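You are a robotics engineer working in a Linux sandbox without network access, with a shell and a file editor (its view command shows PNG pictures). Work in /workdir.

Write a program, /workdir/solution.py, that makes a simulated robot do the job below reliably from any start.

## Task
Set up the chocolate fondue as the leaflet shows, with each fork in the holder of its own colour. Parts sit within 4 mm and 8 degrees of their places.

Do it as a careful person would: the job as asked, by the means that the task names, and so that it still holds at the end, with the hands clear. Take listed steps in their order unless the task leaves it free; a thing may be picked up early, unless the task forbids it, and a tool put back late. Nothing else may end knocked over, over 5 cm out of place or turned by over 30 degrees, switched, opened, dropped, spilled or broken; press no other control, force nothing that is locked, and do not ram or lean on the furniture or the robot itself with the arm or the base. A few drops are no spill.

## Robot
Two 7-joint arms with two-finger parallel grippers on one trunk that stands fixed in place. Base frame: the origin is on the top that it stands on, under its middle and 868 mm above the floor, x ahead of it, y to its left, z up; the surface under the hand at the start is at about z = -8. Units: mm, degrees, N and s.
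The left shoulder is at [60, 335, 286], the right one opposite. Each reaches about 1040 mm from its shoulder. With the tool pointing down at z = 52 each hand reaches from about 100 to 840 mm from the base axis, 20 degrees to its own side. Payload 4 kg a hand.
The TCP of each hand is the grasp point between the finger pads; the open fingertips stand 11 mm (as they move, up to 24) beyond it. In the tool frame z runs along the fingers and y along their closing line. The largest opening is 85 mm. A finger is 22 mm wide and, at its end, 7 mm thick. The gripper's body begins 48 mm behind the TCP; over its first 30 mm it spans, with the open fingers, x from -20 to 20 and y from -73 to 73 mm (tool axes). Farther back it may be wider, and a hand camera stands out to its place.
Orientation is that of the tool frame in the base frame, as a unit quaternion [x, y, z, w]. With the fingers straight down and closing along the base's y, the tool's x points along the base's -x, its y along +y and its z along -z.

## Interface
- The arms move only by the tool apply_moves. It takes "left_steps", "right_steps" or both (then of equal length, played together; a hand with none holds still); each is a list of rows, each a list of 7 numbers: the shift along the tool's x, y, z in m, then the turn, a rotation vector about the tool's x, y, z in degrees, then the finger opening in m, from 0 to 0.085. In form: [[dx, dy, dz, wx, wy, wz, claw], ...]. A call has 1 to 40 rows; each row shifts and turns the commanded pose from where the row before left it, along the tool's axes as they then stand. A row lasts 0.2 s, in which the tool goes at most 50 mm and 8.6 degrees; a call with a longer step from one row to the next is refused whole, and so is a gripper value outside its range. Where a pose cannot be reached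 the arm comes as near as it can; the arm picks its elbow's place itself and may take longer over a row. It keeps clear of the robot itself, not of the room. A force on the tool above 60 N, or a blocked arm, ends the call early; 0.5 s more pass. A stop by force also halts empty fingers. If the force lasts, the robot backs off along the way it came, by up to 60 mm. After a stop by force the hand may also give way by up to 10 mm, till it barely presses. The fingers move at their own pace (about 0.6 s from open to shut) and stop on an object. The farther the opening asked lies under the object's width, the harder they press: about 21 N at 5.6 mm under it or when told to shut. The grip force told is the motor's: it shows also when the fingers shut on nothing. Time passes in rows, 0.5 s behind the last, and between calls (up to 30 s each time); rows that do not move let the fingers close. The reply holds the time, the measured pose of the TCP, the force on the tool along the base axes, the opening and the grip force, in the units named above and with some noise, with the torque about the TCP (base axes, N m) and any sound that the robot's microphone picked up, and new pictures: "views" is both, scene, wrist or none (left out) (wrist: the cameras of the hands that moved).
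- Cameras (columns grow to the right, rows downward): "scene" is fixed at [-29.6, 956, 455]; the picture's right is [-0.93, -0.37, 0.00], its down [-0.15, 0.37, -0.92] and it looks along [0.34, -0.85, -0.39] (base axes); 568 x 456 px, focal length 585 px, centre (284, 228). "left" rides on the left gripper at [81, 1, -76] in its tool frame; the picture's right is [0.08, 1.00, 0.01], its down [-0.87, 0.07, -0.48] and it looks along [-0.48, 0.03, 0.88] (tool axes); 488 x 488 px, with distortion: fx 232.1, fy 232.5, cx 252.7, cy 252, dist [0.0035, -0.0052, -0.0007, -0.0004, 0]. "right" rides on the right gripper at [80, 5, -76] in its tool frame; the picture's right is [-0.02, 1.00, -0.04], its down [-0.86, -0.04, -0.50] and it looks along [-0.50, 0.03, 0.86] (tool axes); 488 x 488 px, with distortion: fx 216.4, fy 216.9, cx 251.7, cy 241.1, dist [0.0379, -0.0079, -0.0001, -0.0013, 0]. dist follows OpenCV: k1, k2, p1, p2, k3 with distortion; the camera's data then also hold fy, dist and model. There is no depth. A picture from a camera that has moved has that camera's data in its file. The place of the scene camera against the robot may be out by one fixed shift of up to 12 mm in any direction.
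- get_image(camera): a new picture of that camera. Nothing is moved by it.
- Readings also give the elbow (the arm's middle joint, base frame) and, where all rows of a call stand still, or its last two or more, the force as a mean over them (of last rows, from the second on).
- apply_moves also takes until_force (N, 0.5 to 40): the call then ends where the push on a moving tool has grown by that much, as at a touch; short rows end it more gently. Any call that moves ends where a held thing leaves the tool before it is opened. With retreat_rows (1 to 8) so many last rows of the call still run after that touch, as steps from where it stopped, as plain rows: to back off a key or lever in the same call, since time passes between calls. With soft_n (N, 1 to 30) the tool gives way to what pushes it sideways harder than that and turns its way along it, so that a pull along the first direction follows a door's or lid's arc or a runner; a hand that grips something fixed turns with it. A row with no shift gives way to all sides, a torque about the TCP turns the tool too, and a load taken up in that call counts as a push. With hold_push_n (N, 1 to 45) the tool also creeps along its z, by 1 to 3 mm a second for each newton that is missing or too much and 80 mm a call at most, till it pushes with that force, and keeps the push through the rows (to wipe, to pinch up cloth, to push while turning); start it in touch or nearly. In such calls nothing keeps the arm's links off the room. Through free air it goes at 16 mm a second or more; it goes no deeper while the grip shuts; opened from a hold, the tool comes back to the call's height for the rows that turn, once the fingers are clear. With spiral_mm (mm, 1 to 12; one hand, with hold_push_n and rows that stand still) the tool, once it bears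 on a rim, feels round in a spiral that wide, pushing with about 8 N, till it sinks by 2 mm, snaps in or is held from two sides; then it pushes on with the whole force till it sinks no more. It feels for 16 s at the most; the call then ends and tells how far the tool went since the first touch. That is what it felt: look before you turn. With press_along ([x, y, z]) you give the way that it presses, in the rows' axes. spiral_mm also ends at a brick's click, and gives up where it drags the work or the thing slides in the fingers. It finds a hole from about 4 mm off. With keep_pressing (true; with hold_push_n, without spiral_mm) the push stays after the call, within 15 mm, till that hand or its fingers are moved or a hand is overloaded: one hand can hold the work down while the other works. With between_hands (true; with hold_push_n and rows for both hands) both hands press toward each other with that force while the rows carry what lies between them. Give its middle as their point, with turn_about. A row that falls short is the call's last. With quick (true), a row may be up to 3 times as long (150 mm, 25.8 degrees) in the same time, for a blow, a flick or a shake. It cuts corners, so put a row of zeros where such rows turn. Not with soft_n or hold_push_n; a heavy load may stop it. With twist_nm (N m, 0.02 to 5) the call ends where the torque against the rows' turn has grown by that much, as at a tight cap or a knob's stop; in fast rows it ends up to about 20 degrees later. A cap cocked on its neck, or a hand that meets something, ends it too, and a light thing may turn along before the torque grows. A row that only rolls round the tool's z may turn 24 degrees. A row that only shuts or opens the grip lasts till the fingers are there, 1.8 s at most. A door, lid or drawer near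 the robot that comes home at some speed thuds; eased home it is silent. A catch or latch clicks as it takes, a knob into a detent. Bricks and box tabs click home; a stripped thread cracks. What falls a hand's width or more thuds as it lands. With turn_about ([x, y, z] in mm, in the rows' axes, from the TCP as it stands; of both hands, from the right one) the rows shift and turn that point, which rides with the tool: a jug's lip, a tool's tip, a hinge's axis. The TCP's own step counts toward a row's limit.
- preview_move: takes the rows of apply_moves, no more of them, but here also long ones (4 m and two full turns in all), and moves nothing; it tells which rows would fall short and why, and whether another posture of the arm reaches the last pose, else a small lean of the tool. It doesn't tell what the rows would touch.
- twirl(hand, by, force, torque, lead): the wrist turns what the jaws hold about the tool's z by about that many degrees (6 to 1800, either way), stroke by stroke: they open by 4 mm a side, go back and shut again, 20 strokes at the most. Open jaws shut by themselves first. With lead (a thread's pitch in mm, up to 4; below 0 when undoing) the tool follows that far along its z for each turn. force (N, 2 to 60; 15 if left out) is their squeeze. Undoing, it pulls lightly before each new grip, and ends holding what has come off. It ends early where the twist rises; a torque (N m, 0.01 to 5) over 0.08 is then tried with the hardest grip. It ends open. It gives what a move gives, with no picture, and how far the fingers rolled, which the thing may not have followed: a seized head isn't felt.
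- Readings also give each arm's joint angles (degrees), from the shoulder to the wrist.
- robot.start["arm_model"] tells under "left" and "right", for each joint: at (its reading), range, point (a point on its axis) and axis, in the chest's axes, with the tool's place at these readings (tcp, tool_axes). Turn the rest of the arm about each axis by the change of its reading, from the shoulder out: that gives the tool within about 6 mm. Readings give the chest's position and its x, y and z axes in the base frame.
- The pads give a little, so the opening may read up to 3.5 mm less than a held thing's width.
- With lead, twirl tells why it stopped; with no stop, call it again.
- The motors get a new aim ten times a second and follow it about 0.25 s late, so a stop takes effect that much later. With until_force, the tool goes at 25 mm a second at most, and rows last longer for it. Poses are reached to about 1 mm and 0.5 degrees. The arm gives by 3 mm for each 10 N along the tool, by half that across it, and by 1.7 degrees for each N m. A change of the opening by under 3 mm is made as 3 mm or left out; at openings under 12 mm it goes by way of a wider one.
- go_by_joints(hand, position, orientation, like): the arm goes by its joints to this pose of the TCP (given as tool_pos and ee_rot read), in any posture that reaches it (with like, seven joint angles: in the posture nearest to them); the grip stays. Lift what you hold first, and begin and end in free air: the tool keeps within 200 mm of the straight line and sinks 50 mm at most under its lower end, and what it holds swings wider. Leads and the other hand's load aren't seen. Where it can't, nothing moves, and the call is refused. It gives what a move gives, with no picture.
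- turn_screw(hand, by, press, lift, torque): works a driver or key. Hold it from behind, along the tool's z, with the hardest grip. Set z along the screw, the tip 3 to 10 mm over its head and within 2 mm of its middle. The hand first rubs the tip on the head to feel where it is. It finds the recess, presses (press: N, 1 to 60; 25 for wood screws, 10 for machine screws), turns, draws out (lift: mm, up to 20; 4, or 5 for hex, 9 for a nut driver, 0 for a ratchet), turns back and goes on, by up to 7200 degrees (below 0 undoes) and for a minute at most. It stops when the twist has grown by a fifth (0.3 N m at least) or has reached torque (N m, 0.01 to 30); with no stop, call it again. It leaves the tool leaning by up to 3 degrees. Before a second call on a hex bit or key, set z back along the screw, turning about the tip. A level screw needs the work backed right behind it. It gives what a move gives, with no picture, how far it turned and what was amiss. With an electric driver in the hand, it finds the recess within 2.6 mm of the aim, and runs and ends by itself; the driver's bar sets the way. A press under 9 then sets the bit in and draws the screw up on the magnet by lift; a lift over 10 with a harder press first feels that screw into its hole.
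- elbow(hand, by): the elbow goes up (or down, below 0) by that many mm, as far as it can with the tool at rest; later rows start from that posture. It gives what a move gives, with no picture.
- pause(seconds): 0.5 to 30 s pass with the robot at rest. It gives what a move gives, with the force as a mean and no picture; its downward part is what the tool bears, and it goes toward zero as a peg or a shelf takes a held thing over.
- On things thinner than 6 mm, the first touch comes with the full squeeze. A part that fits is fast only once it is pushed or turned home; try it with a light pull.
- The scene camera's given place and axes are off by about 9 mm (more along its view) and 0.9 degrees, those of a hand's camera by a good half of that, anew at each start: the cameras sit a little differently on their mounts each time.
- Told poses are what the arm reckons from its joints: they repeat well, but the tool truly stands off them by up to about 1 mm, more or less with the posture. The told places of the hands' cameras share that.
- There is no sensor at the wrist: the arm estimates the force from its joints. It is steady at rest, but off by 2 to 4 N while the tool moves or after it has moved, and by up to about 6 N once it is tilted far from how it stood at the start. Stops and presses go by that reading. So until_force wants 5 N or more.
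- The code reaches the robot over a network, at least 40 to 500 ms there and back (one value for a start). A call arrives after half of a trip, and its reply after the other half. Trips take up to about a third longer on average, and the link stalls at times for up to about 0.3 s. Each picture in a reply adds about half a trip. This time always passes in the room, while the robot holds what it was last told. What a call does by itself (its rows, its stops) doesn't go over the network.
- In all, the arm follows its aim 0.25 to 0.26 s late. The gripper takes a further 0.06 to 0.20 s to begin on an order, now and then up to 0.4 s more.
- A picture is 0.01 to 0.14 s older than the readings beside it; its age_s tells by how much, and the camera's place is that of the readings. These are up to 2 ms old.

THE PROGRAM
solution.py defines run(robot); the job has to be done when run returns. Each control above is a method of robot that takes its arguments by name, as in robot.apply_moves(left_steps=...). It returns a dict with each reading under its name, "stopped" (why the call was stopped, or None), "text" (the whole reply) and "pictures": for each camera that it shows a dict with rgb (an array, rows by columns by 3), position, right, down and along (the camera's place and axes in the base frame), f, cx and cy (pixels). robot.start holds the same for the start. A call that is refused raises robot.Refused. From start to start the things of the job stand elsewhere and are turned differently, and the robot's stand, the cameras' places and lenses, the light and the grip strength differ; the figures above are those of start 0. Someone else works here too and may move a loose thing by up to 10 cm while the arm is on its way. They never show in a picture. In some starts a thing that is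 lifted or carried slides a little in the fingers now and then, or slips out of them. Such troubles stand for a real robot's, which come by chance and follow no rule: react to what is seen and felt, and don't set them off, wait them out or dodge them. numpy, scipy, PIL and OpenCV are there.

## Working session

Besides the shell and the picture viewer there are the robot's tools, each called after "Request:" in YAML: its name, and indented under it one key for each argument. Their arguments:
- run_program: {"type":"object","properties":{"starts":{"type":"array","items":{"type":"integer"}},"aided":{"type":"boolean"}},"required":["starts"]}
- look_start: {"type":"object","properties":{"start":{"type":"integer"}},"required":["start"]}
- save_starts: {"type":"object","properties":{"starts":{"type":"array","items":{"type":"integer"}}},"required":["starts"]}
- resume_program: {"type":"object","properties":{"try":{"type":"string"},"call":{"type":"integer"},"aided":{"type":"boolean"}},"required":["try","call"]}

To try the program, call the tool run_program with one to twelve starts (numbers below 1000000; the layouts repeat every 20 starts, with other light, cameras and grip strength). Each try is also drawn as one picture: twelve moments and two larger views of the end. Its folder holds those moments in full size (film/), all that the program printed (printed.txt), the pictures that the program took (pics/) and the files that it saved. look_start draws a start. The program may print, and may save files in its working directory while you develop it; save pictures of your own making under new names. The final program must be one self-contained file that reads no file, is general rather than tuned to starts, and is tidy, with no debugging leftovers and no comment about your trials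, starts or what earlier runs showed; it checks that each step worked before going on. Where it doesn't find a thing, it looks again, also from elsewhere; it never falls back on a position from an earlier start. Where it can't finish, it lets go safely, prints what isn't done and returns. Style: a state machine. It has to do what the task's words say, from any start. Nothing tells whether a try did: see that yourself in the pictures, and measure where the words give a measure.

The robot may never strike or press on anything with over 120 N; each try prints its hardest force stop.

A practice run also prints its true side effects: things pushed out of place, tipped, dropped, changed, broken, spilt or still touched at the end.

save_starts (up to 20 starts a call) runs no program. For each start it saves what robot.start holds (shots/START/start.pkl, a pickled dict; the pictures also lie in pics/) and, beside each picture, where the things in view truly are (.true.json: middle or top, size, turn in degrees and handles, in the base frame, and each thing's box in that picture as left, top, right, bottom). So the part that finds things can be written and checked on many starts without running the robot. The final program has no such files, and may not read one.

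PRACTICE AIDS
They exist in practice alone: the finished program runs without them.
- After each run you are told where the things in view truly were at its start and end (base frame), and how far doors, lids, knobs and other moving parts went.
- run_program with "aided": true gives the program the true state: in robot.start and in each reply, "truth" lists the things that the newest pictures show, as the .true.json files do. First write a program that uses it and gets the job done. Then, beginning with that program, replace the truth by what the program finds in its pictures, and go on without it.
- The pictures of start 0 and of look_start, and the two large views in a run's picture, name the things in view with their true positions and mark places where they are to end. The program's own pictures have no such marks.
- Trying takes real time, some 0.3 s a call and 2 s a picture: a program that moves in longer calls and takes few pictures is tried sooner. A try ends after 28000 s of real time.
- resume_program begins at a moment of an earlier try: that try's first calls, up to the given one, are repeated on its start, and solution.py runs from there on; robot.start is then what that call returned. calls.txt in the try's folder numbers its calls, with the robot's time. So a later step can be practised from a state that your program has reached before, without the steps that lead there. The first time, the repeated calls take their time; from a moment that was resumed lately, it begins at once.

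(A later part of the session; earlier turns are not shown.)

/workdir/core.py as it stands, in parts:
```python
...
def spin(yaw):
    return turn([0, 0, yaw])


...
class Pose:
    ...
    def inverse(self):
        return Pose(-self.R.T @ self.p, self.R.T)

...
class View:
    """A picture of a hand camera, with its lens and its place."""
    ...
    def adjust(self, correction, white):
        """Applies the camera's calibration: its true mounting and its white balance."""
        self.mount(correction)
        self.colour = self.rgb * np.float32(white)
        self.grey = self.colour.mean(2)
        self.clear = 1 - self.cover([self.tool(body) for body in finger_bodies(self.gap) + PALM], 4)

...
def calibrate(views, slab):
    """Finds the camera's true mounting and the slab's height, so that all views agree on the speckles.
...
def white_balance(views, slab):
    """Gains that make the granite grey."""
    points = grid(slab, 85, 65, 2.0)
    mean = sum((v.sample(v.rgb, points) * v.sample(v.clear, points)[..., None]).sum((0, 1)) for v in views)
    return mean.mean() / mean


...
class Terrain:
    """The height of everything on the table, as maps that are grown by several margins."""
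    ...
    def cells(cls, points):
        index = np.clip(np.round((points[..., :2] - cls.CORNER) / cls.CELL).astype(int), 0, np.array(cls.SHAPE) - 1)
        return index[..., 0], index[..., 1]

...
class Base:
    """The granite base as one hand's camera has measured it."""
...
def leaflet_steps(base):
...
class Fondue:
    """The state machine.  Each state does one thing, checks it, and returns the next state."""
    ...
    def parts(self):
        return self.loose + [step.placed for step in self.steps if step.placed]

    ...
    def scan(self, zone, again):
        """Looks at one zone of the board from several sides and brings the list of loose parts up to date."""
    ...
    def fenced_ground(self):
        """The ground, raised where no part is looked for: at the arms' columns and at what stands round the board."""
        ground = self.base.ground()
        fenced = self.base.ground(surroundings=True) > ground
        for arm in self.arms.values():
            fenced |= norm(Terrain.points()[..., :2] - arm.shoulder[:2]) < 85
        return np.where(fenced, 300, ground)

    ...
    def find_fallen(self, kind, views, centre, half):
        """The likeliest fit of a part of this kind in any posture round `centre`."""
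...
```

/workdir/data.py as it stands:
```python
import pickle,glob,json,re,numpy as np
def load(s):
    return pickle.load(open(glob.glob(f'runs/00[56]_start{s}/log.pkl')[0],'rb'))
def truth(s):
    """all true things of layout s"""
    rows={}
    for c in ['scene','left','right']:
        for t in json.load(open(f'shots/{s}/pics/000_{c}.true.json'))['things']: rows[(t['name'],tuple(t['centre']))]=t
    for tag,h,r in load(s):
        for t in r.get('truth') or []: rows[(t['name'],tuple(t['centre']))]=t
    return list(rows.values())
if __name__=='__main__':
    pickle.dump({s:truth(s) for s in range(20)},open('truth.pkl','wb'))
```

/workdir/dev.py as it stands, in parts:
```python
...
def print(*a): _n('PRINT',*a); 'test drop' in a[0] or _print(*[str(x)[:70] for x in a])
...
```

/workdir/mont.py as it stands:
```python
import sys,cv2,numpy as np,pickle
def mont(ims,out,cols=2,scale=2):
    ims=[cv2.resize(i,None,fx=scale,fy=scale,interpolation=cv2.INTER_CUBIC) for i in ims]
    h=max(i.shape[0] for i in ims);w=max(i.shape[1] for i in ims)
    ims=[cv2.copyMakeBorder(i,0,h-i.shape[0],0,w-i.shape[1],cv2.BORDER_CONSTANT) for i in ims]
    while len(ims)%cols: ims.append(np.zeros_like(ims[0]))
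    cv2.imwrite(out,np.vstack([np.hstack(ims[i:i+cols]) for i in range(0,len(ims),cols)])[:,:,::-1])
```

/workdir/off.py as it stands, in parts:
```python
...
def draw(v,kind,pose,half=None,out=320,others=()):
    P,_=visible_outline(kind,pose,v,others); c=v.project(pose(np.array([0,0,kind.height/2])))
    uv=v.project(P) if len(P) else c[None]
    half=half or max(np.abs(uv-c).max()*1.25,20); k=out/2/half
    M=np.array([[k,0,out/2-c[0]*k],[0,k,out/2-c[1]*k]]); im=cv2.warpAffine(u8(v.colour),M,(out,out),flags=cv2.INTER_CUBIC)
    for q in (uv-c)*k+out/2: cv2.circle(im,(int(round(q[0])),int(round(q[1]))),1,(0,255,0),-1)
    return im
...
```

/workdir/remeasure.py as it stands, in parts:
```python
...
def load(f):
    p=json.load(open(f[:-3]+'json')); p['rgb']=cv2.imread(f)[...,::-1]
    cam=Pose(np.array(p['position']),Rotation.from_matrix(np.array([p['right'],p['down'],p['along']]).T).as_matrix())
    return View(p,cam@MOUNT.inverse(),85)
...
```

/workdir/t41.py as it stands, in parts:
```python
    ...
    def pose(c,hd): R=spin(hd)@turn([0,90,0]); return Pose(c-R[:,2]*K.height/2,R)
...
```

```bash
cd /workdir && cmp solution.py final_035.py && cat remeasure.py && ls runs/035_start182 runs/035_start182/pics | head -200 | tr '\n' ' '; cat t20.py
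```

```text
import sys,glob,json,pickle
from core import *
B=pickle.load(open('bases_mean.pkl','rb'))
MOUNT=Pose(np.array([80.,2,-76]),Rotation.from_matrix(np.array([[0,1,0],[-.866,0,-.5],[-.5,0,.866]]).T).as_matrix())
def load(f):
    p=json.load(open(f[:-3]+'json')); p['rgb']=cv2.imread(f)[...,::-1]
    cam=Pose(np.array(p['position']),Rotation.from_matrix(np.array([p['right'],p['down'],p['along']]).T).as_matrix())
    return View(p,cam@MOUNT.inverse(),85)
tiles=[]
for d in sorted(glob.glob(f'runs/{sys.argv[1]}_start*')):
    n=int(d.split('start')[1]); fs=sorted(glob.glob(d+'/pics/*.png'),key=lambda f:int(f.split('/')[-1].split('_')[0]))
    fs=[f for f in fs if not f.split('/')[-1].startswith('000')]
    hand=fs[-1].split('_')[-1][:-4]; hf=[f for f in fs if hand in f]
    cal=[load(f) for f in (hf[1:9] if hand=='left' else hf[:8])]; cal=cal[3:]+cal[:3]
    x,y,z,yaw,s=B[n%20]; slab=Pose(np.array([x,y,z]),spin(yaw))
    m,own,level=calibrate(cal,slab); slab.p[2]=level; w=white_balance(cal,slab)
    for v,e in zip(cal,own): v.adjust(m+e,w)
    base=Base(cal,slab); views=[load(f) for f in hf[-4:]]
    for v in views: v.adjust(m,w); base.anchor(v)
    F=Fondue.__new__(Fondue); F.bases={'left':base}; F.arm=Arm(None,'left'); F.glass=[];F.loose=[]; F.steps=leaflet_steps(base)
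    for st in F.steps: st.placed=Item(st.kind,base.pose@Pose(st.spot))
    o=[]
    for st in F.steps[-5:]:
        p=F.confirm(st.placed,views,(2,2,2,2,2,3))
        if not p: o.append(st.name+' ??'); continue
        off=base.pose.inverse()@p; h=st.kind.height/2*UP
        o.append(f"{st.name[:3]} foot {norm(off.p-st.spot):.1f} mid {norm(off(h)-st.spot-h):.1f} lean {off.lean:.1f}"+(f" yaw {off.yaw:.1f}" if st.name=='pot' else ''))
    print(n,hand,' | '.join(o),flush=True)
    t=cv2.imread(hf[-2]); t=cv2.resize(t[20:400,54:434],(330,330)); cv2.putText(t,str(n),(5,20),0,.7,(0,255,255),2); tiles.append(t)
while len(tiles)%4: tiles.append(0*tiles[0])
cv2.imwrite(f'ends_{sys.argv[1]}.png',np.vstack([np.hstack(tiles[k:k+4]) for k in range(0,len(tiles),4)]))
runs/035_start182: calls.txt film film.png pics printed.txt solution.py  runs/035_start182/pics: 000_left.json 000_left.png 000_right.json 000_right.png 000_scene.json 000_scene.png 010_left.json 010_left.png 012_left.json 012_left.png 015_left.json 015_left.png 018_left.json 018_left.png 020_left.json 020_left.png 023_left.json 023_left.png 026_left.json 026_left.png 029_left.json 029_left.png 031_left.json 031_left.png 035_left.json 035_left.png 037_left.json 037_left.png 040_left.json 040_left.png 042_left.json 042_left.png 045_left.json 045_left.png 047_left.json 047_left.png 056_right.json 056_right.png 058_right.json 058_right.png 061_right.json 061_right.png 063_right.json 063_right.png 066_right.json 066_right.png 068_right.json 068_right.png 071_right.json 071_right.png 073_right.json 073_right.png 076_right.json 076_right.png 078_right.json 078_right.png 080_right.json 080_right.png 083_right.json 083_right.png 085_right.json 085_right.png 088_right.json 088_right.png 092_right.json 092_right.png 094_right.json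 094_right.png 099_right.json 099_right.png 101_right.json 101_right.png 104_right.json 104_right.png 108_right.json 108_right.png 113_right.json 113_right.png 122_left.json 122_left.png 124_left.json 124_left.png 128_left.json 128_left.png 131_left.json 131_left.png 135_left.json 135_left.png 138_left.json 138_left.png 140_left.json 140_left.png 142_left.json 142_left.png 144_left.json 144_left.png 147_left.json 147_left.png 151_left.json 151_left.png 154_left.json 154_left.png 157_left.json 157_left.png 160_left.json 160_left.png 167_right.json 167_right.png 169_right.json 169_right.png 172_right.json 172_right.png 174_right.json 174_right.png 176_right.json 176_right.png 178_right.json 178_right.png 181_right.json 181_right.png 183_right.json 183_right.png 185_right.json 185_right.png 187_right.json 187_right.png 189_right.json 189_right.png 191_right.json 191_right.png 198_left.json 198_left.png 200_left.json 200_left.png 202_left.json 202_left.png 205_left.json 205_left.png 207_left.json 207_left.png 209_left.json 209_left.png 212_left.json 212_left.png 216_left.json 216_left.png 219_left.json 219_left.png 222_left.json 222_left.png 224_left.json 224_left.png 226_left.json 226_left.png 229_left.json 229_left.png 231_left.json 231_left.png 233_left.json 233_left.png 235_left.json 235_left.png 239_left.json 239_left.png 242_left.json 242_left.png 245_left.json 245_left.png 248_left.json 248_left.png 255_right.json 255_right.png 257_right.json 257_right.png 259_right.json 259_right.png 261_right.json 261_right.png 263_right.json 263_right.png 266_right.json 266_right.png 269_right.json 269_right.png 272_right.json 272_right.png 275_right.json 275_right.png 279_right.json 279_right.png from off import *
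import time,sys
def mkjob(s,b=None,k=None):
    class R: start={}
    job=Fondue(R); 
    if b is None: b,k=BASES[s,'left']
    B=Base.__new__(Base); B.pose,B.size=b,k; B.board=b.moved(-18.2*k*UP)
    B.holders=dict(red=HOLDER_SPOTS[1],yellow=HOLDER_SPOTS[0],green=HOLDER_SPOTS[2],blue=HOLDER_SPOTS[3])
    job.bases={'left':B,'right':B}; job.arm=job.arms['left']; job.steps=leaflet_steps(B); return job,b,k
if __name__=='__main__':
  job,b,k=mkjob(0)
  for i in map(int,sys.argv[1:]):
    st=job.steps[i]
    for j,x in enumerate(job.steps): x.placed=Item(x.kind,b@Pose(x.spot)) if j<i else None
    ter=job.terrain(); K=st.kind; T=[b@Pose(st.spot,spin(y)) for y in range(0,360,15)]
    for spot in ((-290,20),(280,70)) if i<8 else ((280,70),(250,-85)):
        o=[]; t0=time.time()
        for hd in range(0,360,30):
            R=spin(hd)@turn([0,90,0]); c=b(np.r_[spot,-18.2*k+K.grip.width/2+(12 if spot[0]<0 else 0)]); it=Item(K,Pose(c-R[:,2]*K.height/2,R))
            P=min((p for a in job.arms.values() for p in plan_grasps(a,it,ter,lambda h:T,[])),key=lambda p:p.cost,default=None)
            o.append(f"{P.arm.name[0]}{P.cost:.0f}({angles((it.pose@P.held).R)[1]:.0f})" if P else '--')
        print(st.name,spot,' '.join(o),round((time.time()-t0)/12,1),flush=True)
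```

View /workdir/runs/035_start182/film.png

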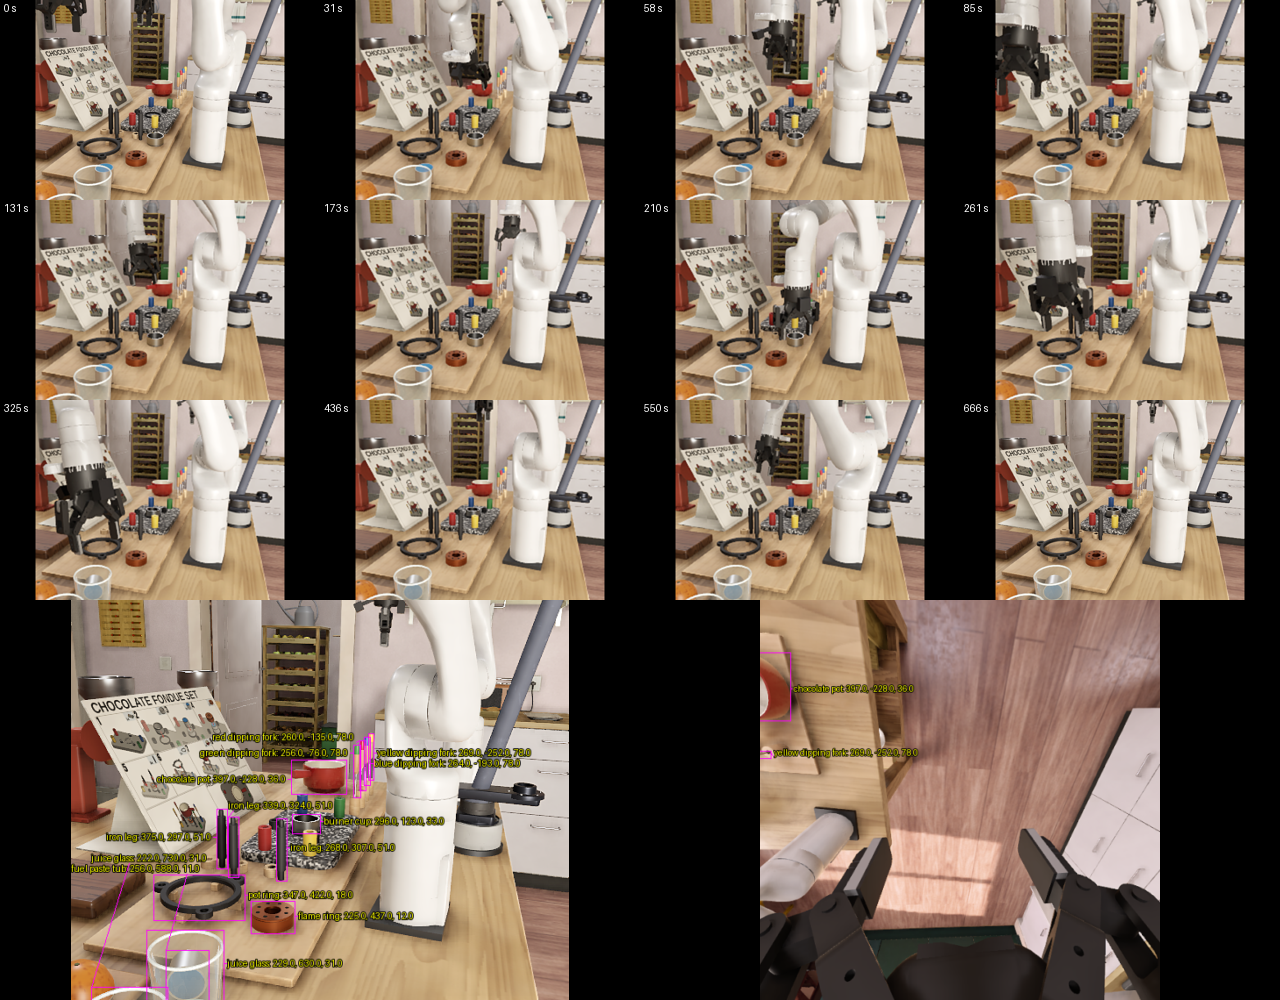

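```bash
cd /workdir && python3 - <<'E'
import cv2,numpy as np
T=[]
for n in (122,124,128,131,135,138,140,142,144,147,151,154):
    im=cv2.resize(cv2.imread(f'runs/035_start182/pics/{n}_left.png'),(400,400)); cv2.putText(im,str(n),(5,20),0,.7,(0,255,255),2); T.append(im)
cv2.imwrite('/tmp/a.png',np.vstack([np.hstack(T[k:k+4]) for k in (0,4,8)]))
E
(python3 remeasure.py 035 > /tmp/rm035.txt 2>&1 &) ; cat src/60_plan.py src/50_arm.py
```

```text
# ---------------------------------------------------------------- planning

RELEASE_PLAY = 12.0


def hand_points(gap):
    """Points on the hand in tool axes: (the pads, the rest of the fingers, the body)."""
    fingers = finger_bodies(gap)
    return np.concatenate(fingers[:2]), np.concatenate(fingers[2:]), np.concatenate(PALM + BEHIND_PALM)


class Terrain:
    """The height of everything on the table, as maps that are grown by several margins."""
    CORNER, CELL, SHAPE = np.array([-50.0, -750.0]), 1.5, (520, 1000)
    MARGINS = (1.5, 3, 6, 9, 15, 24)

    def __init__(self, ground, items):
        self.ground, heights = ground, ground.copy()
        for item in items:
            points = item.surface()
            np.maximum.at(heights, self.cells(points), points[:, 2])
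        self.maps, done = [], 0
        for margin in self.MARGINS:
            size = 2 * round((margin - done) / self.CELL) + 1
            heights = cv2.dilate(heights, cv2.getStructuringElement(cv2.MORPH_ELLIPSE, (size, size)))
            self.maps.append(heights + margin)
            done = margin

    @classmethod
    def cells(cls, points):
        index = np.clip(np.round((points[..., :2] - cls.CORNER) / cls.CELL).astype(int), 0, np.array(cls.SHAPE) - 1)
        return index[..., 0], index[..., 1]

    @classmethod
    def points(cls):
        index = np.stack(np.indices(cls.SHAPE), -1)
        return np.concatenate([cls.CORNER + cls.CELL * index, 0 * index[..., :1]], -1)

    def clearance(self, points):
        """The widest of the margins that the points keep from everything beside and below them."""
        cells, kept = self.cells(points), 0.0
        for margin, heights in zip(self.MARGINS, self.maps):
            if (points[:, 2] < heights[cells]).any():
                break
            kept = margin
        return kept

    def lift_needed(self, points):
        """How much higher the points must be to keep the widest margin."""
        return float((self.maps[-1][self.cells(points)] - points[:, 2]).max())


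def standing_grasps(kind):
    """Ways to hold a part that is about upright: (cost, the tool's pose in the part's axes)."""
    grip = kind.grip
    for yaw in around(48):
        wall = grip.offset * frame(yaw)[:, 1]
        if any((t.x or t.y) and norm(wall[:2] - (t.x, t.y)) < t.radius + 22 for t in kind.tubes):
            continue
        for tilt in range(-40, 41, 5):
            R, aside = frame(yaw, tilt), np.clip(0.25 * tilt, -7, 7)
            for rank, tip in enumerate(grip.tips):
                touch = wall + (tip + (PAD_HALF_WIDTH - abs(aside)) * np.sin(np.radians(abs(tilt)))) * UP
                yield 2 * rank, Pose(touch - R @ [aside, 0, tip_reach(grip.width)], R)


def lying_grasps(kind):
    """Ways to hold a fallen part with the corners of the pads, which reach a little beyond its axis."""
    grip = kind.grip
    if not grip.lying:
        return
    best, lowest, highest = grip.lying
    reaches = {min(11, grip.width / 2 + d) for d in (5, -2, -3.2)}
    for yaw, tilt in product(around(12 if kind.slender else 24), range(-170, 181, 10)):
        R, a = frame(yaw, tilt), np.radians(tilt)
        for height, beyond in product(np.arange(lowest, highest + 1, 3.6), reaches):
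            inset = beyond / (abs(np.sin(a)) + abs(np.cos(a)))
            touch = [np.copysign(PAD_HALF_WIDTH - inset, -np.sin(2 * a)), 0, tip_reach(grip.width) - inset]
            yield abs(height - best) / 10 + 40 / beyond, Pose(height * UP - R @ touch, R)


def strain(arm, tool):
    """A cost that is zero where the arm reaches straight down with ease, and endless where it does not reach."""
    _, tilt, roll = angles(tool.R)
    if abs(tilt) > 62 or abs(roll) > 30:
        return np.inf
    lifted = tool.moved(min(80 + tool.p[2], 330 - tool.p[2]) * UP)
    ease = min(arm.ease(tool), arm.ease(tool.moved(70 * UP)), max(arm.ease(lifted) + 5, 2))
    slant = 0.003 * tilt ** 2 + 0.005 * max(tilt, 0) ** 2 + 0.01 * roll ** 2
    return np.inf if ease < 2 else slant + 0.02 * max(0, 22 - ease) ** 2


def crowding(terrain, tool, hand):
    """A cost for the hand's nearness to things, endless where it would touch them."""
    pads, fingers, body = (terrain.clearance(tool(points)) for points in hand)
    return 12 / pads + 30 / fingers + 60 / body if pads and fingers >= 3 and body >= 3 else np.inf


def distrust(tool, failed):
    """A cost for each tool pose like this one that did not work."""
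    return sum(8 for other in failed if norm(rotvec(other.R.T @ tool.R)) < 25)


@dataclass
class Plan:
    """How one arm takes an item to its place."""
    cost: float
    arm: Arm
    item: Item
    held: Pose      # the tool, in the part's axes
    opening: float
    place: Pose     # where the part is to end


def resting_places(arms, terrain, base, kind, lean):
    """Free poses on the board for a part that stands upright, lies along the board or is upside down.

    Unless it is upright, a hand must have room to take it there at a slant, from over its top end.
    """
    body, hand = Item(kind, Pose(np.zeros(3))).surface(5), hand_points(kind.grip.width + 24)
    slants = [frame(base.pose.yaw + yaw, tilt) for yaw in (0, 180) for tilt in (-50, 50)]
    raised = kind.grip.width / 2 if lean == 90 else kind.height / 2
    for x, y, side in product(range(-405, 406, 30), range(-80, 121, 33), {lean, -lean % 360}):
        R = base.pose.R @ turn([0, side, 0])
        middle = base.pose(np.array([x, y, -SLAB_THICKNESS]) * base.size) + raised * UP
        pose = Pose(middle - kind.height / 2 * R[:, 2], R)
        tools = [Pose(pose(kind.grip.lying[0] * UP) + 9 * UP - 20 * slant[:, 2], slant)
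                 for slant in slants if slant[:2, 2] @ pose.axis[:2] < 0.1]
        if terrain.clearance(pose(body) + 10 * UP) >= 9 and (not lean or any(
                strain(arm, tool) + crowding(terrain, tool, hand) < 45 for tool, arm in product(tools, arms))):
            yield pose


def best_place(arm, terrain, held, targets, hand):
    """Of the part's poses that will do, the best for a tool at `held` in the part's axes: (cost, pose)."""
    best = np.inf, None
    for cost, k in sorted((strain(arm, target @ held), k) for k, target in enumerate(targets)):
        if cost >= best[0]:
            break
        cost += crowding(terrain, (targets[k] @ held).moved(6 * UP), hand)
        if cost < best[0]:
            best = cost, targets[k]
    return best


def plan_grasps(arm, item, terrain, targets, failed):
    """Some cheap and different ways to pick the item up and to set it down at one of the targets."""
    grip, options = item.kind.grip, []
    shut_pads = hand_points(grip.width)[0]
    for cost, held in (standing_grasps if item.pose.lean < 45 else lying_grasps)(item.kind):
        pick = item.pose @ held
        cost += strain(arm, pick)
        if cost < np.inf and terrain.clearance(pick(shut_pads) + UP):
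            cost += distrust(pick, failed)
            options += [(cost + extra, held, min(grip.width + spare, 85))
                        for spare, extra in ((24, 0), (13, 3), (7, 14))]
    hands = {opening: hand_points(opening) for opening in {o[2] for o in options}}
    picks = [(cost + crowding(terrain, item.pose @ held, hands[opening]), held, opening)
             for cost, held, opening in options]
    plans, releasing = [], hand_points(grip.width + RELEASE_PLAY)
    for cost, held, opening in sorted(picks, key=first):
        if cost == np.inf or len(plans) == 12:
            break
        if all(norm(rotvec(plan.held.R.T @ held.R)) > 12 for plan in plans):
            more, target = best_place(arm, terrain, held, targets, releasing)
            if target:
                plans.append(Plan(cost + more, arm, item, held, opening, target))
    return plans


def plan_shoves(arm, item, terrain, floor, failed):
    """Ways to push an item into the open with the shut fingers, but not below the floor: (cost, arm, tool, shift)."""
    hand, body = hand_points(0), item.surface(4) - item.middle
    core = item.pose(item.pose.inverse()(item.surface(4)) * (0.4, 0.4, 1))
    hold = core[(core - item.pose.p) @ item.pose.axis >= min(item.kind.grip.lying, default=0)]
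    heading = np.degrees(np.arctan2(item.pose.axis[1], item.pose.axis[0]))
    floor = min(floor, terrain.ground[Terrain.cells(item.middle)]) - 1
    for angle, distance in product(heading + around(8), (25, 50, 90)):
        way, side = polar(1, angle), polar(1, angle + 90)
        path = np.outer(np.linspace(0, distance, 7), way)
        if not all(terrain.clearance(core + shift + 3 * UP) for shift in path[1:]) \
                or terrain.ground[Terrain.cells(item.middle + path[-1])] < floor:
            continue
        hemmed = np.mean(terrain.maps[-2][Terrain.cells(hold + path[-1])] - Terrain.MARGINS[-2] > hold[:, 2])
        strip = body[np.abs(body @ side) < 11]
        rear = strip[strip @ way < (strip @ way).min() + 3].mean(0)
        for yaw, tilt, aside in product(angle + around(4), (0, -25, 25), (0, -5, 5)):
            R = frame(yaw, tilt)
            tool = Pose(item.middle + rear - 17 * way + aside * side - 3 * UP - R @ (tip_reach(0) * UP), R)
            tool = tool.moved(PAD_HALF_WIDTH * np.sin(np.radians(abs(tilt))) * UP)
            cost = strain(arm, tool) + 100 * hemmed + 0.1 * distance + abs(aside) + 4 * distrust(tool, failed)
            if cost < np.inf:
                yield cost + max(crowding(terrain, tool.moved(shift), hand) for shift in path), arm, tool, path[-1]


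def route(arm, terrain, start, goal, body, floor):
    """Stances that take the tool up, across and down to the goal, with all of `body` above the floor."""
    def crossing(via):
        flat = [np.r_[s[:2], 0, s[3:]] for s in (start, via, goal)]
        level = max(max(terrain.lift_needed(points), floor - points[:, 2].min())
                    for points in (pose(body) for pose in [pose_of(flat[0])] + sweep(flat, 25)))
        stances = [np.r_[s[:2], max(s[2], level), s[3:]] for s in (start, via, goal)]
        ease = min((arm.ease(pose) for pose in sweep(stances, 25)), default=90)
        return 30 * max(0, 8 - ease), level + 0.3 * (via[0] - middle[0]), stances

    middle = (start + goal) / 2
    ways = [crossing(middle)]
    if ways[0][0] > 0:
        ways += [crossing(np.r_[middle[:3] + (ahead, 0, 0), start[3:] + share * (goal[3:] - start[3:])])
                 for ahead in (0, 50, 110) for share in (0, 0.5, 1)]
    return min(ways, key=lambda way: way[0] + way[1])[2] + [goal]
# ---------------------------------------------------------------- the arms

TOUCH = 7.0


class Trouble(Exception):
    """A step did not work."""


def pose_of(stance):
    """The pose of a stance: x, y, z, yaw, tilt and roll, where the yaw counts whole turns of the wrist too."""
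    return Pose(stance[:3], frame(*stance[3:]))


def sweep(stances, speed=30.0, rate=7.0):
    """Poses along straight lines through the stances, at most `speed` mm and `rate` degrees apart."""
    poses = []
    for a, b in zip(stances, stances[1:]):
        count = int(np.ceil(max(norm(b[:3] - a[:3]) / speed, np.abs(b[3:] - a[3:]).sum() / rate)))
        poses += [pose_of(a + (b - a) * (k + 1) / count) for k in range(count)]
    return poses


class Arm:
    UPPER_ARM, FOREARM, WRIST = 421.0, 314.5, 310.0
    CORNERS = np.array([[0, 75, -50], [0, -75, -50], [100, 0, -95], [82, 0, -155], [-60, 0, -100],
                        [46, 0, -310], [-46, 0, -310], [0, 46, -310], [0, -46, -310]])

    def __init__(self, link, name):
        self.link, self.name = link, name
        self.side = 1 if name == "left" else -1
        self.shoulder = np.array([60.0, 335.0 * self.side, 286.0])
        self.opening = 85.0
        self.mounting, self.white = np.zeros(6), np.ones(3)

    def reading(self, key):
        return np.array(self.link.reply[f"{self.name}_{key}"], float)

    @property
    def tool(self):
        return Pose(self.reading("tool_pos"), Rotation.from_quat(self.reading("ee_rot")).as_matrix())

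    @property
    def gap(self):
        return float(self.reading("finger_gap"))

    @property
    def stance(self):
        return self.stance_at(self.tool, self.reading("joint angles")[6])

    def stance_at(self, tool, wrist_roll=0.0):
        return np.r_[tool.p, angles(tool.R, self.bearing(tool) - 180 - self.side * wrist_roll)]

    def bearing(self, tool):
        wrist = tool.p - self.WRIST * tool.axis - self.shoulder
        return np.degrees(np.arctan2(wrist[1], wrist[0]))

    def ease(self, tool):
        """How far the arm is from its joint limits and from the other arm's column, roughly in degrees."""
        wrist = tool.p - self.WRIST * tool.axis - self.shoulder
        out, span = np.hypot(*wrist[:2]), norm(wrist)
        bend = (span ** 2 - self.UPPER_ARM ** 2 - self.FOREARM ** 2) / (2 * self.UPPER_ARM * self.FOREARM)
        if abs(bend) >= 1 or out < 110:
            return -90.0
        bend = np.arccos(bend)
        slope = np.arctan2(wrist[2], out) - np.arctan2(self.UPPER_ARM * np.sin(bend),
                                                       self.UPPER_ARM * np.cos(bend) + self.FOREARM)
        bearing = self.bearing(tool)
        forearm = polar(np.cos(slope), bearing, np.sin(slope))
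        hinge = unit(np.cross(forearm, tool.axis))
        pitch, twist, roll = np.degrees(np.arccos(np.clip(
            [forearm @ tool.axis, hinge @ polar(1, bearing + 90), -hinge @ tool.R[:, 1]], -1, 1)))
        bend = np.degrees(bend)
        room = norm(tool(self.CORNERS)[:, :2] - self.shoulder[:2] * (1, -1)).min() - 90
        return min(2 * (145 - bend), bend - 20, 117 - pitch, pitch - 12, 80 - twist, 0.6 * (172 - roll), 0.7 * room)

    def rows(self, poses):
        steps = [a.inverse() @ b for a, b in zip([self.tool] + poses, poses)]
        rows = np.array([[*s.p / 1000, *rotvec(s.R), self.opening / 1000] for s in steps])
        return {f"{self.name}_steps": rows.tolist()}

    def can_follow(self, stances):
        """Whether the arm could go through the stances.  Nothing is moved."""
        if min(map(self.ease, sweep(stances))) < -15:
            return False
        poses = sweep([self.stance] + stances, 400, 60)
        return "fall short" not in self.link.ask("preview_move", **self.rows(poses))["text"]

    def follow(self, poses, still=1, views="none", **options):
        """Runs the tool through the poses.  Returns why the robot stopped early, or None."""
        poses = poses + [poses[-1] if poses else self.tool] * still
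        while poses:
            batch, poses = poses[:40], poses[40:]
            reply = self.link.call("apply_moves", **self.rows(batch), views="none" if poses else views, **options)
            if reply["stopped"]:
                return reply["stopped"]
            if not options and (norm(self.tool.p - batch[-1].p) > 8 or norm(rotvec(self.tool.R.T @ batch[-1].R)) > 3):
                raise Trouble(f"the {self.name} arm did not get where it was sent")
        return None

    def travel(self, stances, **options):
        """A move through free air."""
        stopped = self.follow(sweep([self.stance] + stances), **options)
        if stopped:
            raise Trouble(stopped)

    def move(self, goal, speed, **options):
        """A straight move to a pose nearby.  Returns why it stopped early, or None."""
        start = self.stance
        return self.follow(sweep([start, np.r_[goal.p, angles(goal.R, start[3])]], speed), **options)

    def feel_to(self, goal, speed):
        """Moves toward the goal till something is in the way.  Returns how far short of it the tool is."""
        for _ in range(4):
            before = self.tool.p
            if not self.move(goal, speed, until_force=TOUCH) or norm(self.tool.p - before) < 2:
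                break
        return norm(self.tool.p - goal.p)

    def set_fingers(self, opening):
        self.opening = float(np.clip(opening, 0, 85))
        self.follow([], still=2)

    def unwind(self, tool):
        """Goes to a pose in free air with the elbow upright."""
        bearing = self.bearing(tool)
        like = [-self.side * bearing, 15, 0, 85, 0, 80, self.side * (bearing - 180 - self.stance_at(tool)[3])]
        self.link.call("go_by_joints", hand=self.name, position=tool.p.tolist(), like=[float(a) for a in like],
                       orientation=Rotation.from_matrix(tool.R).as_quat().tolist())

    def look(self):
        self.follow([], views="wrist")
        if self.name not in self.link.reply["pictures"]:
            raise Trouble(f"the {self.name} camera gave no picture")
        view = View(self.link.reply["pictures"][self.name], self.tool, self.gap)
        view.adjust(self.mounting, self.white)
        return view


class Link:
    """The robot and its newest readings."""

    def __init__(self, robot):
        self.robot, self.reply = robot, robot.start

    def ask(self, control, **arguments):
        try:
            return getattr(self.robot, control)(**arguments)
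        except self.robot.Refused as refusal:
            raise Trouble(f"the robot refused {control}: {refusal}") from None

    def call(self, control, **arguments):
        self.reply = self.ask(control, **arguments)
        return self.reply
```

View /tmp/a.png

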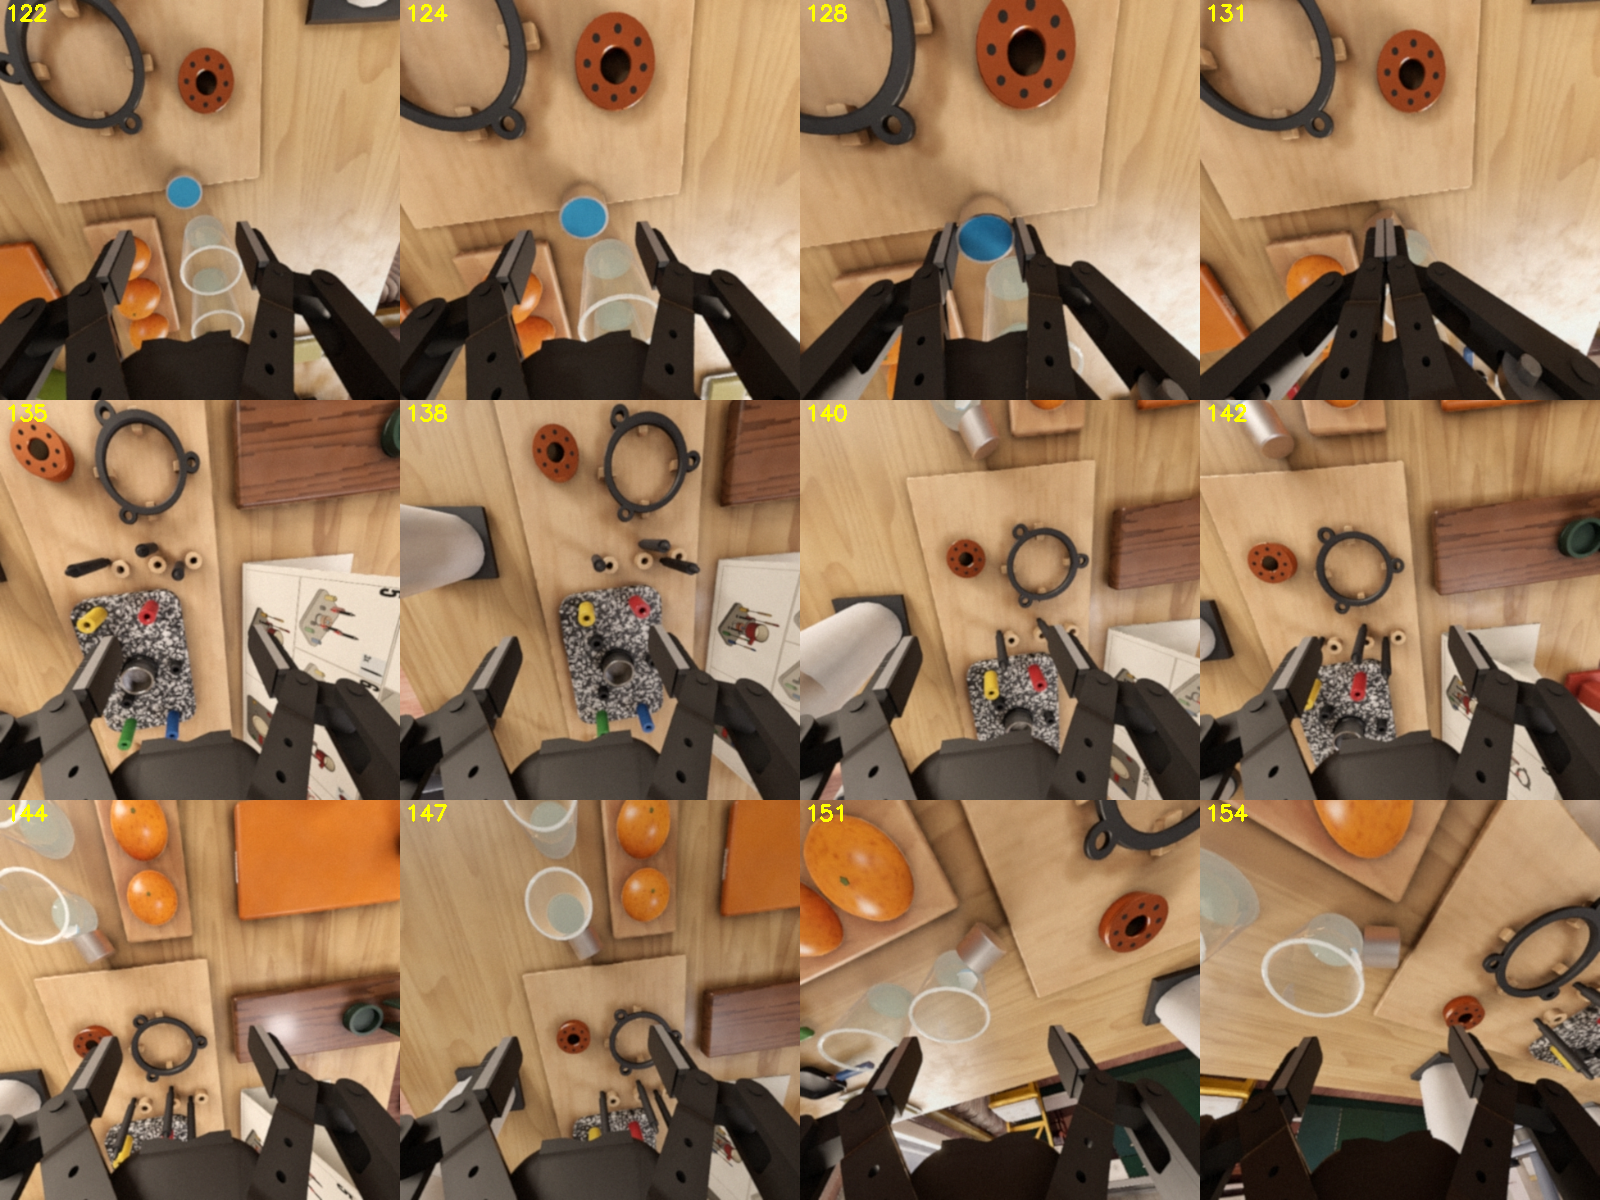

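```bash
cd /workdir && cat > rp.py <<'E'
"""rebuild a job from an unaided run's pictures"""
import sys,glob,json,pickle
from off import *
BM=pickle.load(open('bases_mean.pkl','rb'))
MOUNT=Pose(np.array([80.,2,-76]),Rotation.from_matrix(np.array([[0,1,0],[-.866,0,-.5],[-.5,0,.866]]).T).as_matrix())
def ld(f):
    p=json.load(open(f[:-3]+'json')); p['rgb']=cv2.imread(f)[...,::-1]
    cam=Pose(np.array(p['position']),Rotation.from_matrix(np.array([p['right'],p['down'],p['along']]).T).as_matrix())
    return View(p,cam@MOUNT.inverse(),85)
def rebuild(d,hand='left'):
    n=int(d.split('start')[1]); fs=sorted(glob.glob(f'runs/{d}/pics/*{hand}.png'))[1:]
    cal=[ld(f) for f in (fs[1:9] if hand=='left' else fs[:8])]; cal=cal[3:]+cal[:3]
    x,y,z,yaw,s=BM[n%20]; slab=Pose(np.array([x,y,z]),spin(yaw))
    m,own,level=calibrate(cal,slab); slab.p[2]=level; w=white_balance(cal,slab)
    for v,e in zip(cal,own): v.adjust(m+e,w)
    base=Base(cal,slab)
    class R: start={}
    F=Fondue(R); F.bases={'left':base,'right':base}; F.arm=F.arms[hand]; F.steps=leaflet_steps(base)
    def get(*ns):
        V=[ld(f'runs/{d}/pics/{k:03d}_{hand}.png') for k in ns]
        for v in V: v.adjust(m,w)
        return V
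    F.take_over=lambda arm:None
    return F,get
E
cat > t64.py <<'E'
from rp import *
F,get=rebuild('035_start182')
V=get(35,37,40,42,45,47); F.look_from=lambda t:V.pop(0); F.scan('left',0)
print([(i.kind.name,i.pose.p.round()) for i in F.loose],F.glass[0].pose.p,F.glass[0].kind.tubes)
F.loose=[i for i in F.loose if i.kind.name not in('fuel tub','burner cup')]
K=F.steps[1].kind; F.step=F.steps[1]
g=F.fenced_ground(); print('ground',g[Terrain.cells(np.array([256,588,11.]))],F.base.board_level)
f=F.find_fallen(K,get(135,138,140,142,144,147),np.array([320,453,F.base.board_level]),210); print('scan',f.support,f.lead,f.pose(K.middle),f.pose.axis)
T=[]
for ns in ((151,154,157,160),(212,216,219,222),(239,242,245,248)):
    V=get(*ns)
    f=F.find_fallen(K,V,np.array([256,588,11.]),110); print(ns,f.support,f.count,f.lead,f.pose(K.middle),f.pose.axis)
    if f.count: T.append(np.hstack([draw(v,K,f.pose,half=45,out=360,others=F.parts()) for v in V]))
cv2.imwrite('/tmp/a.png',np.vstack(T)[...,::-1])
E
python3 t64.py; cat /tmp/rm035.txt
```

```text
[('burner cup', array([216., 314.,   2.])), ('fuel tub', array([254., 547.,   2.])), ('flame ring', array([224., 437.,   3.])), ('leg', array([339., 323.,   3.])), ('leg', array([267., 305.,   3.])), ('leg', array([375., 296.,   3.])), ('pot ring', array([338., 421.,  14.]))] [230.79700792 629.22094715   1.82488211] [Tube(z0=0, z1=79, radius=30, hole=0.0, x=0.0, y=0.0, top_radius=40, marked=(), drawn=True, skirt=False)]
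ground -10.138135 1.8248821111301012
scan 0.7391304347826086 0.021330470925519762 [255.46372407 587.68954142  11.66487502] [ 4.46468022e-01 -8.94799551e-01  2.61616688e-04]
(151, 154, 157, 160) 0.5795454545454546 264 0.12099311748711161 [255.55178582 588.07301142  10.43267245] [ 4.40685165e-01 -8.97661600e-01  4.86783510e-04]
(212, 216, 219, 222) 0.5492424242424242 264 0.07134152868967336 [255.36145201 588.03625591  10.35599849] [ 0.4388785  -0.89853523  0.00448295]
(239, 242, 245, 248) 0.6716417910447762 67 0.09578361570080107 [259.60339531 577.44806858  17.11807562] [-0.07742314  0.76923477 -0.63425825]
175 right pot foot 1.1 mid 1.1 lean 0.3 yaw 0.9 | red foot 0.6 mid 2.8 lean 1.8 | yel foot 0.7 mid 2.9 lean 1.9 | gre foot 0.6 mid 2.7 lean 1.9 | blu foot 0.3 mid 2.6 lean 1.9
176 right pot foot 0.9 mid 1.0 lean 0.4 yaw -0.8 | red foot 0.7 mid 3.3 lean 2.1 | yel foot 0.1 mid 2.9 lean 2.1 | gre foot 1.0 mid 2.9 lean 2.1 | blu foot 1.3 mid 2.9 lean 1.6
177 left pot foot 1.7 mid 1.5 lean 0.6 yaw 0.3 | red foot 0.4 mid 3.1 lean 2.5 | yel foot 0.5 mid 3.2 lean 2.7 | gre foot 0.8 mid 2.7 lean 2.5 | blu foot 0.6 mid 2.8 lean 1.7
178 right pot foot 1.0 mid 0.9 lean 0.4 yaw 1.0 | red foot 0.4 mid 3.0 lean 2.4 | yel foot 0.9 mid 3.2 lean 2.9 | gre foot 0.5 mid 2.7 lean 2.2 | blu foot 1.5 mid 3.0 lean 2.3
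179 right pot foot 0.9 mid 0.8 lean 0.4 yaw 1.0 | red foot 0.3 mid 2.8 lean 1.9 | yel foot 0.5 mid 2.9 lean 2.1 | gre foot 0.1 mid 2.7 lean 2.0 | blu foot 0.3 mid 3.0 lean 2.4
180 right pot foot 1.3 mid 1.4 lean 0.5 yaw -0.9 | red foot 0.5 mid 2.8 lean 1.8 | yel foot 0.7 mid 3.0 lean 2.1 | gre foot 1.0 mid 2.7 lean 1.7 | blu foot 0.6 mid 2.9 lean 1.7
181 right pot foot 1.4 mid 1.4 lean 0.2 yaw 0.7 | red foot 0.4 mid 2.8 lean 2.2 | yel foot 0.4 mid 2.6 lean 1.7 | gre foot 0.9 mid 2.8 lean 2.0 | blu foot 0.8 mid 3.2 lean 2.4
182 right pot ?? | red fork ?? | yellow fork ?? | green fork ?? | blue fork ??
```

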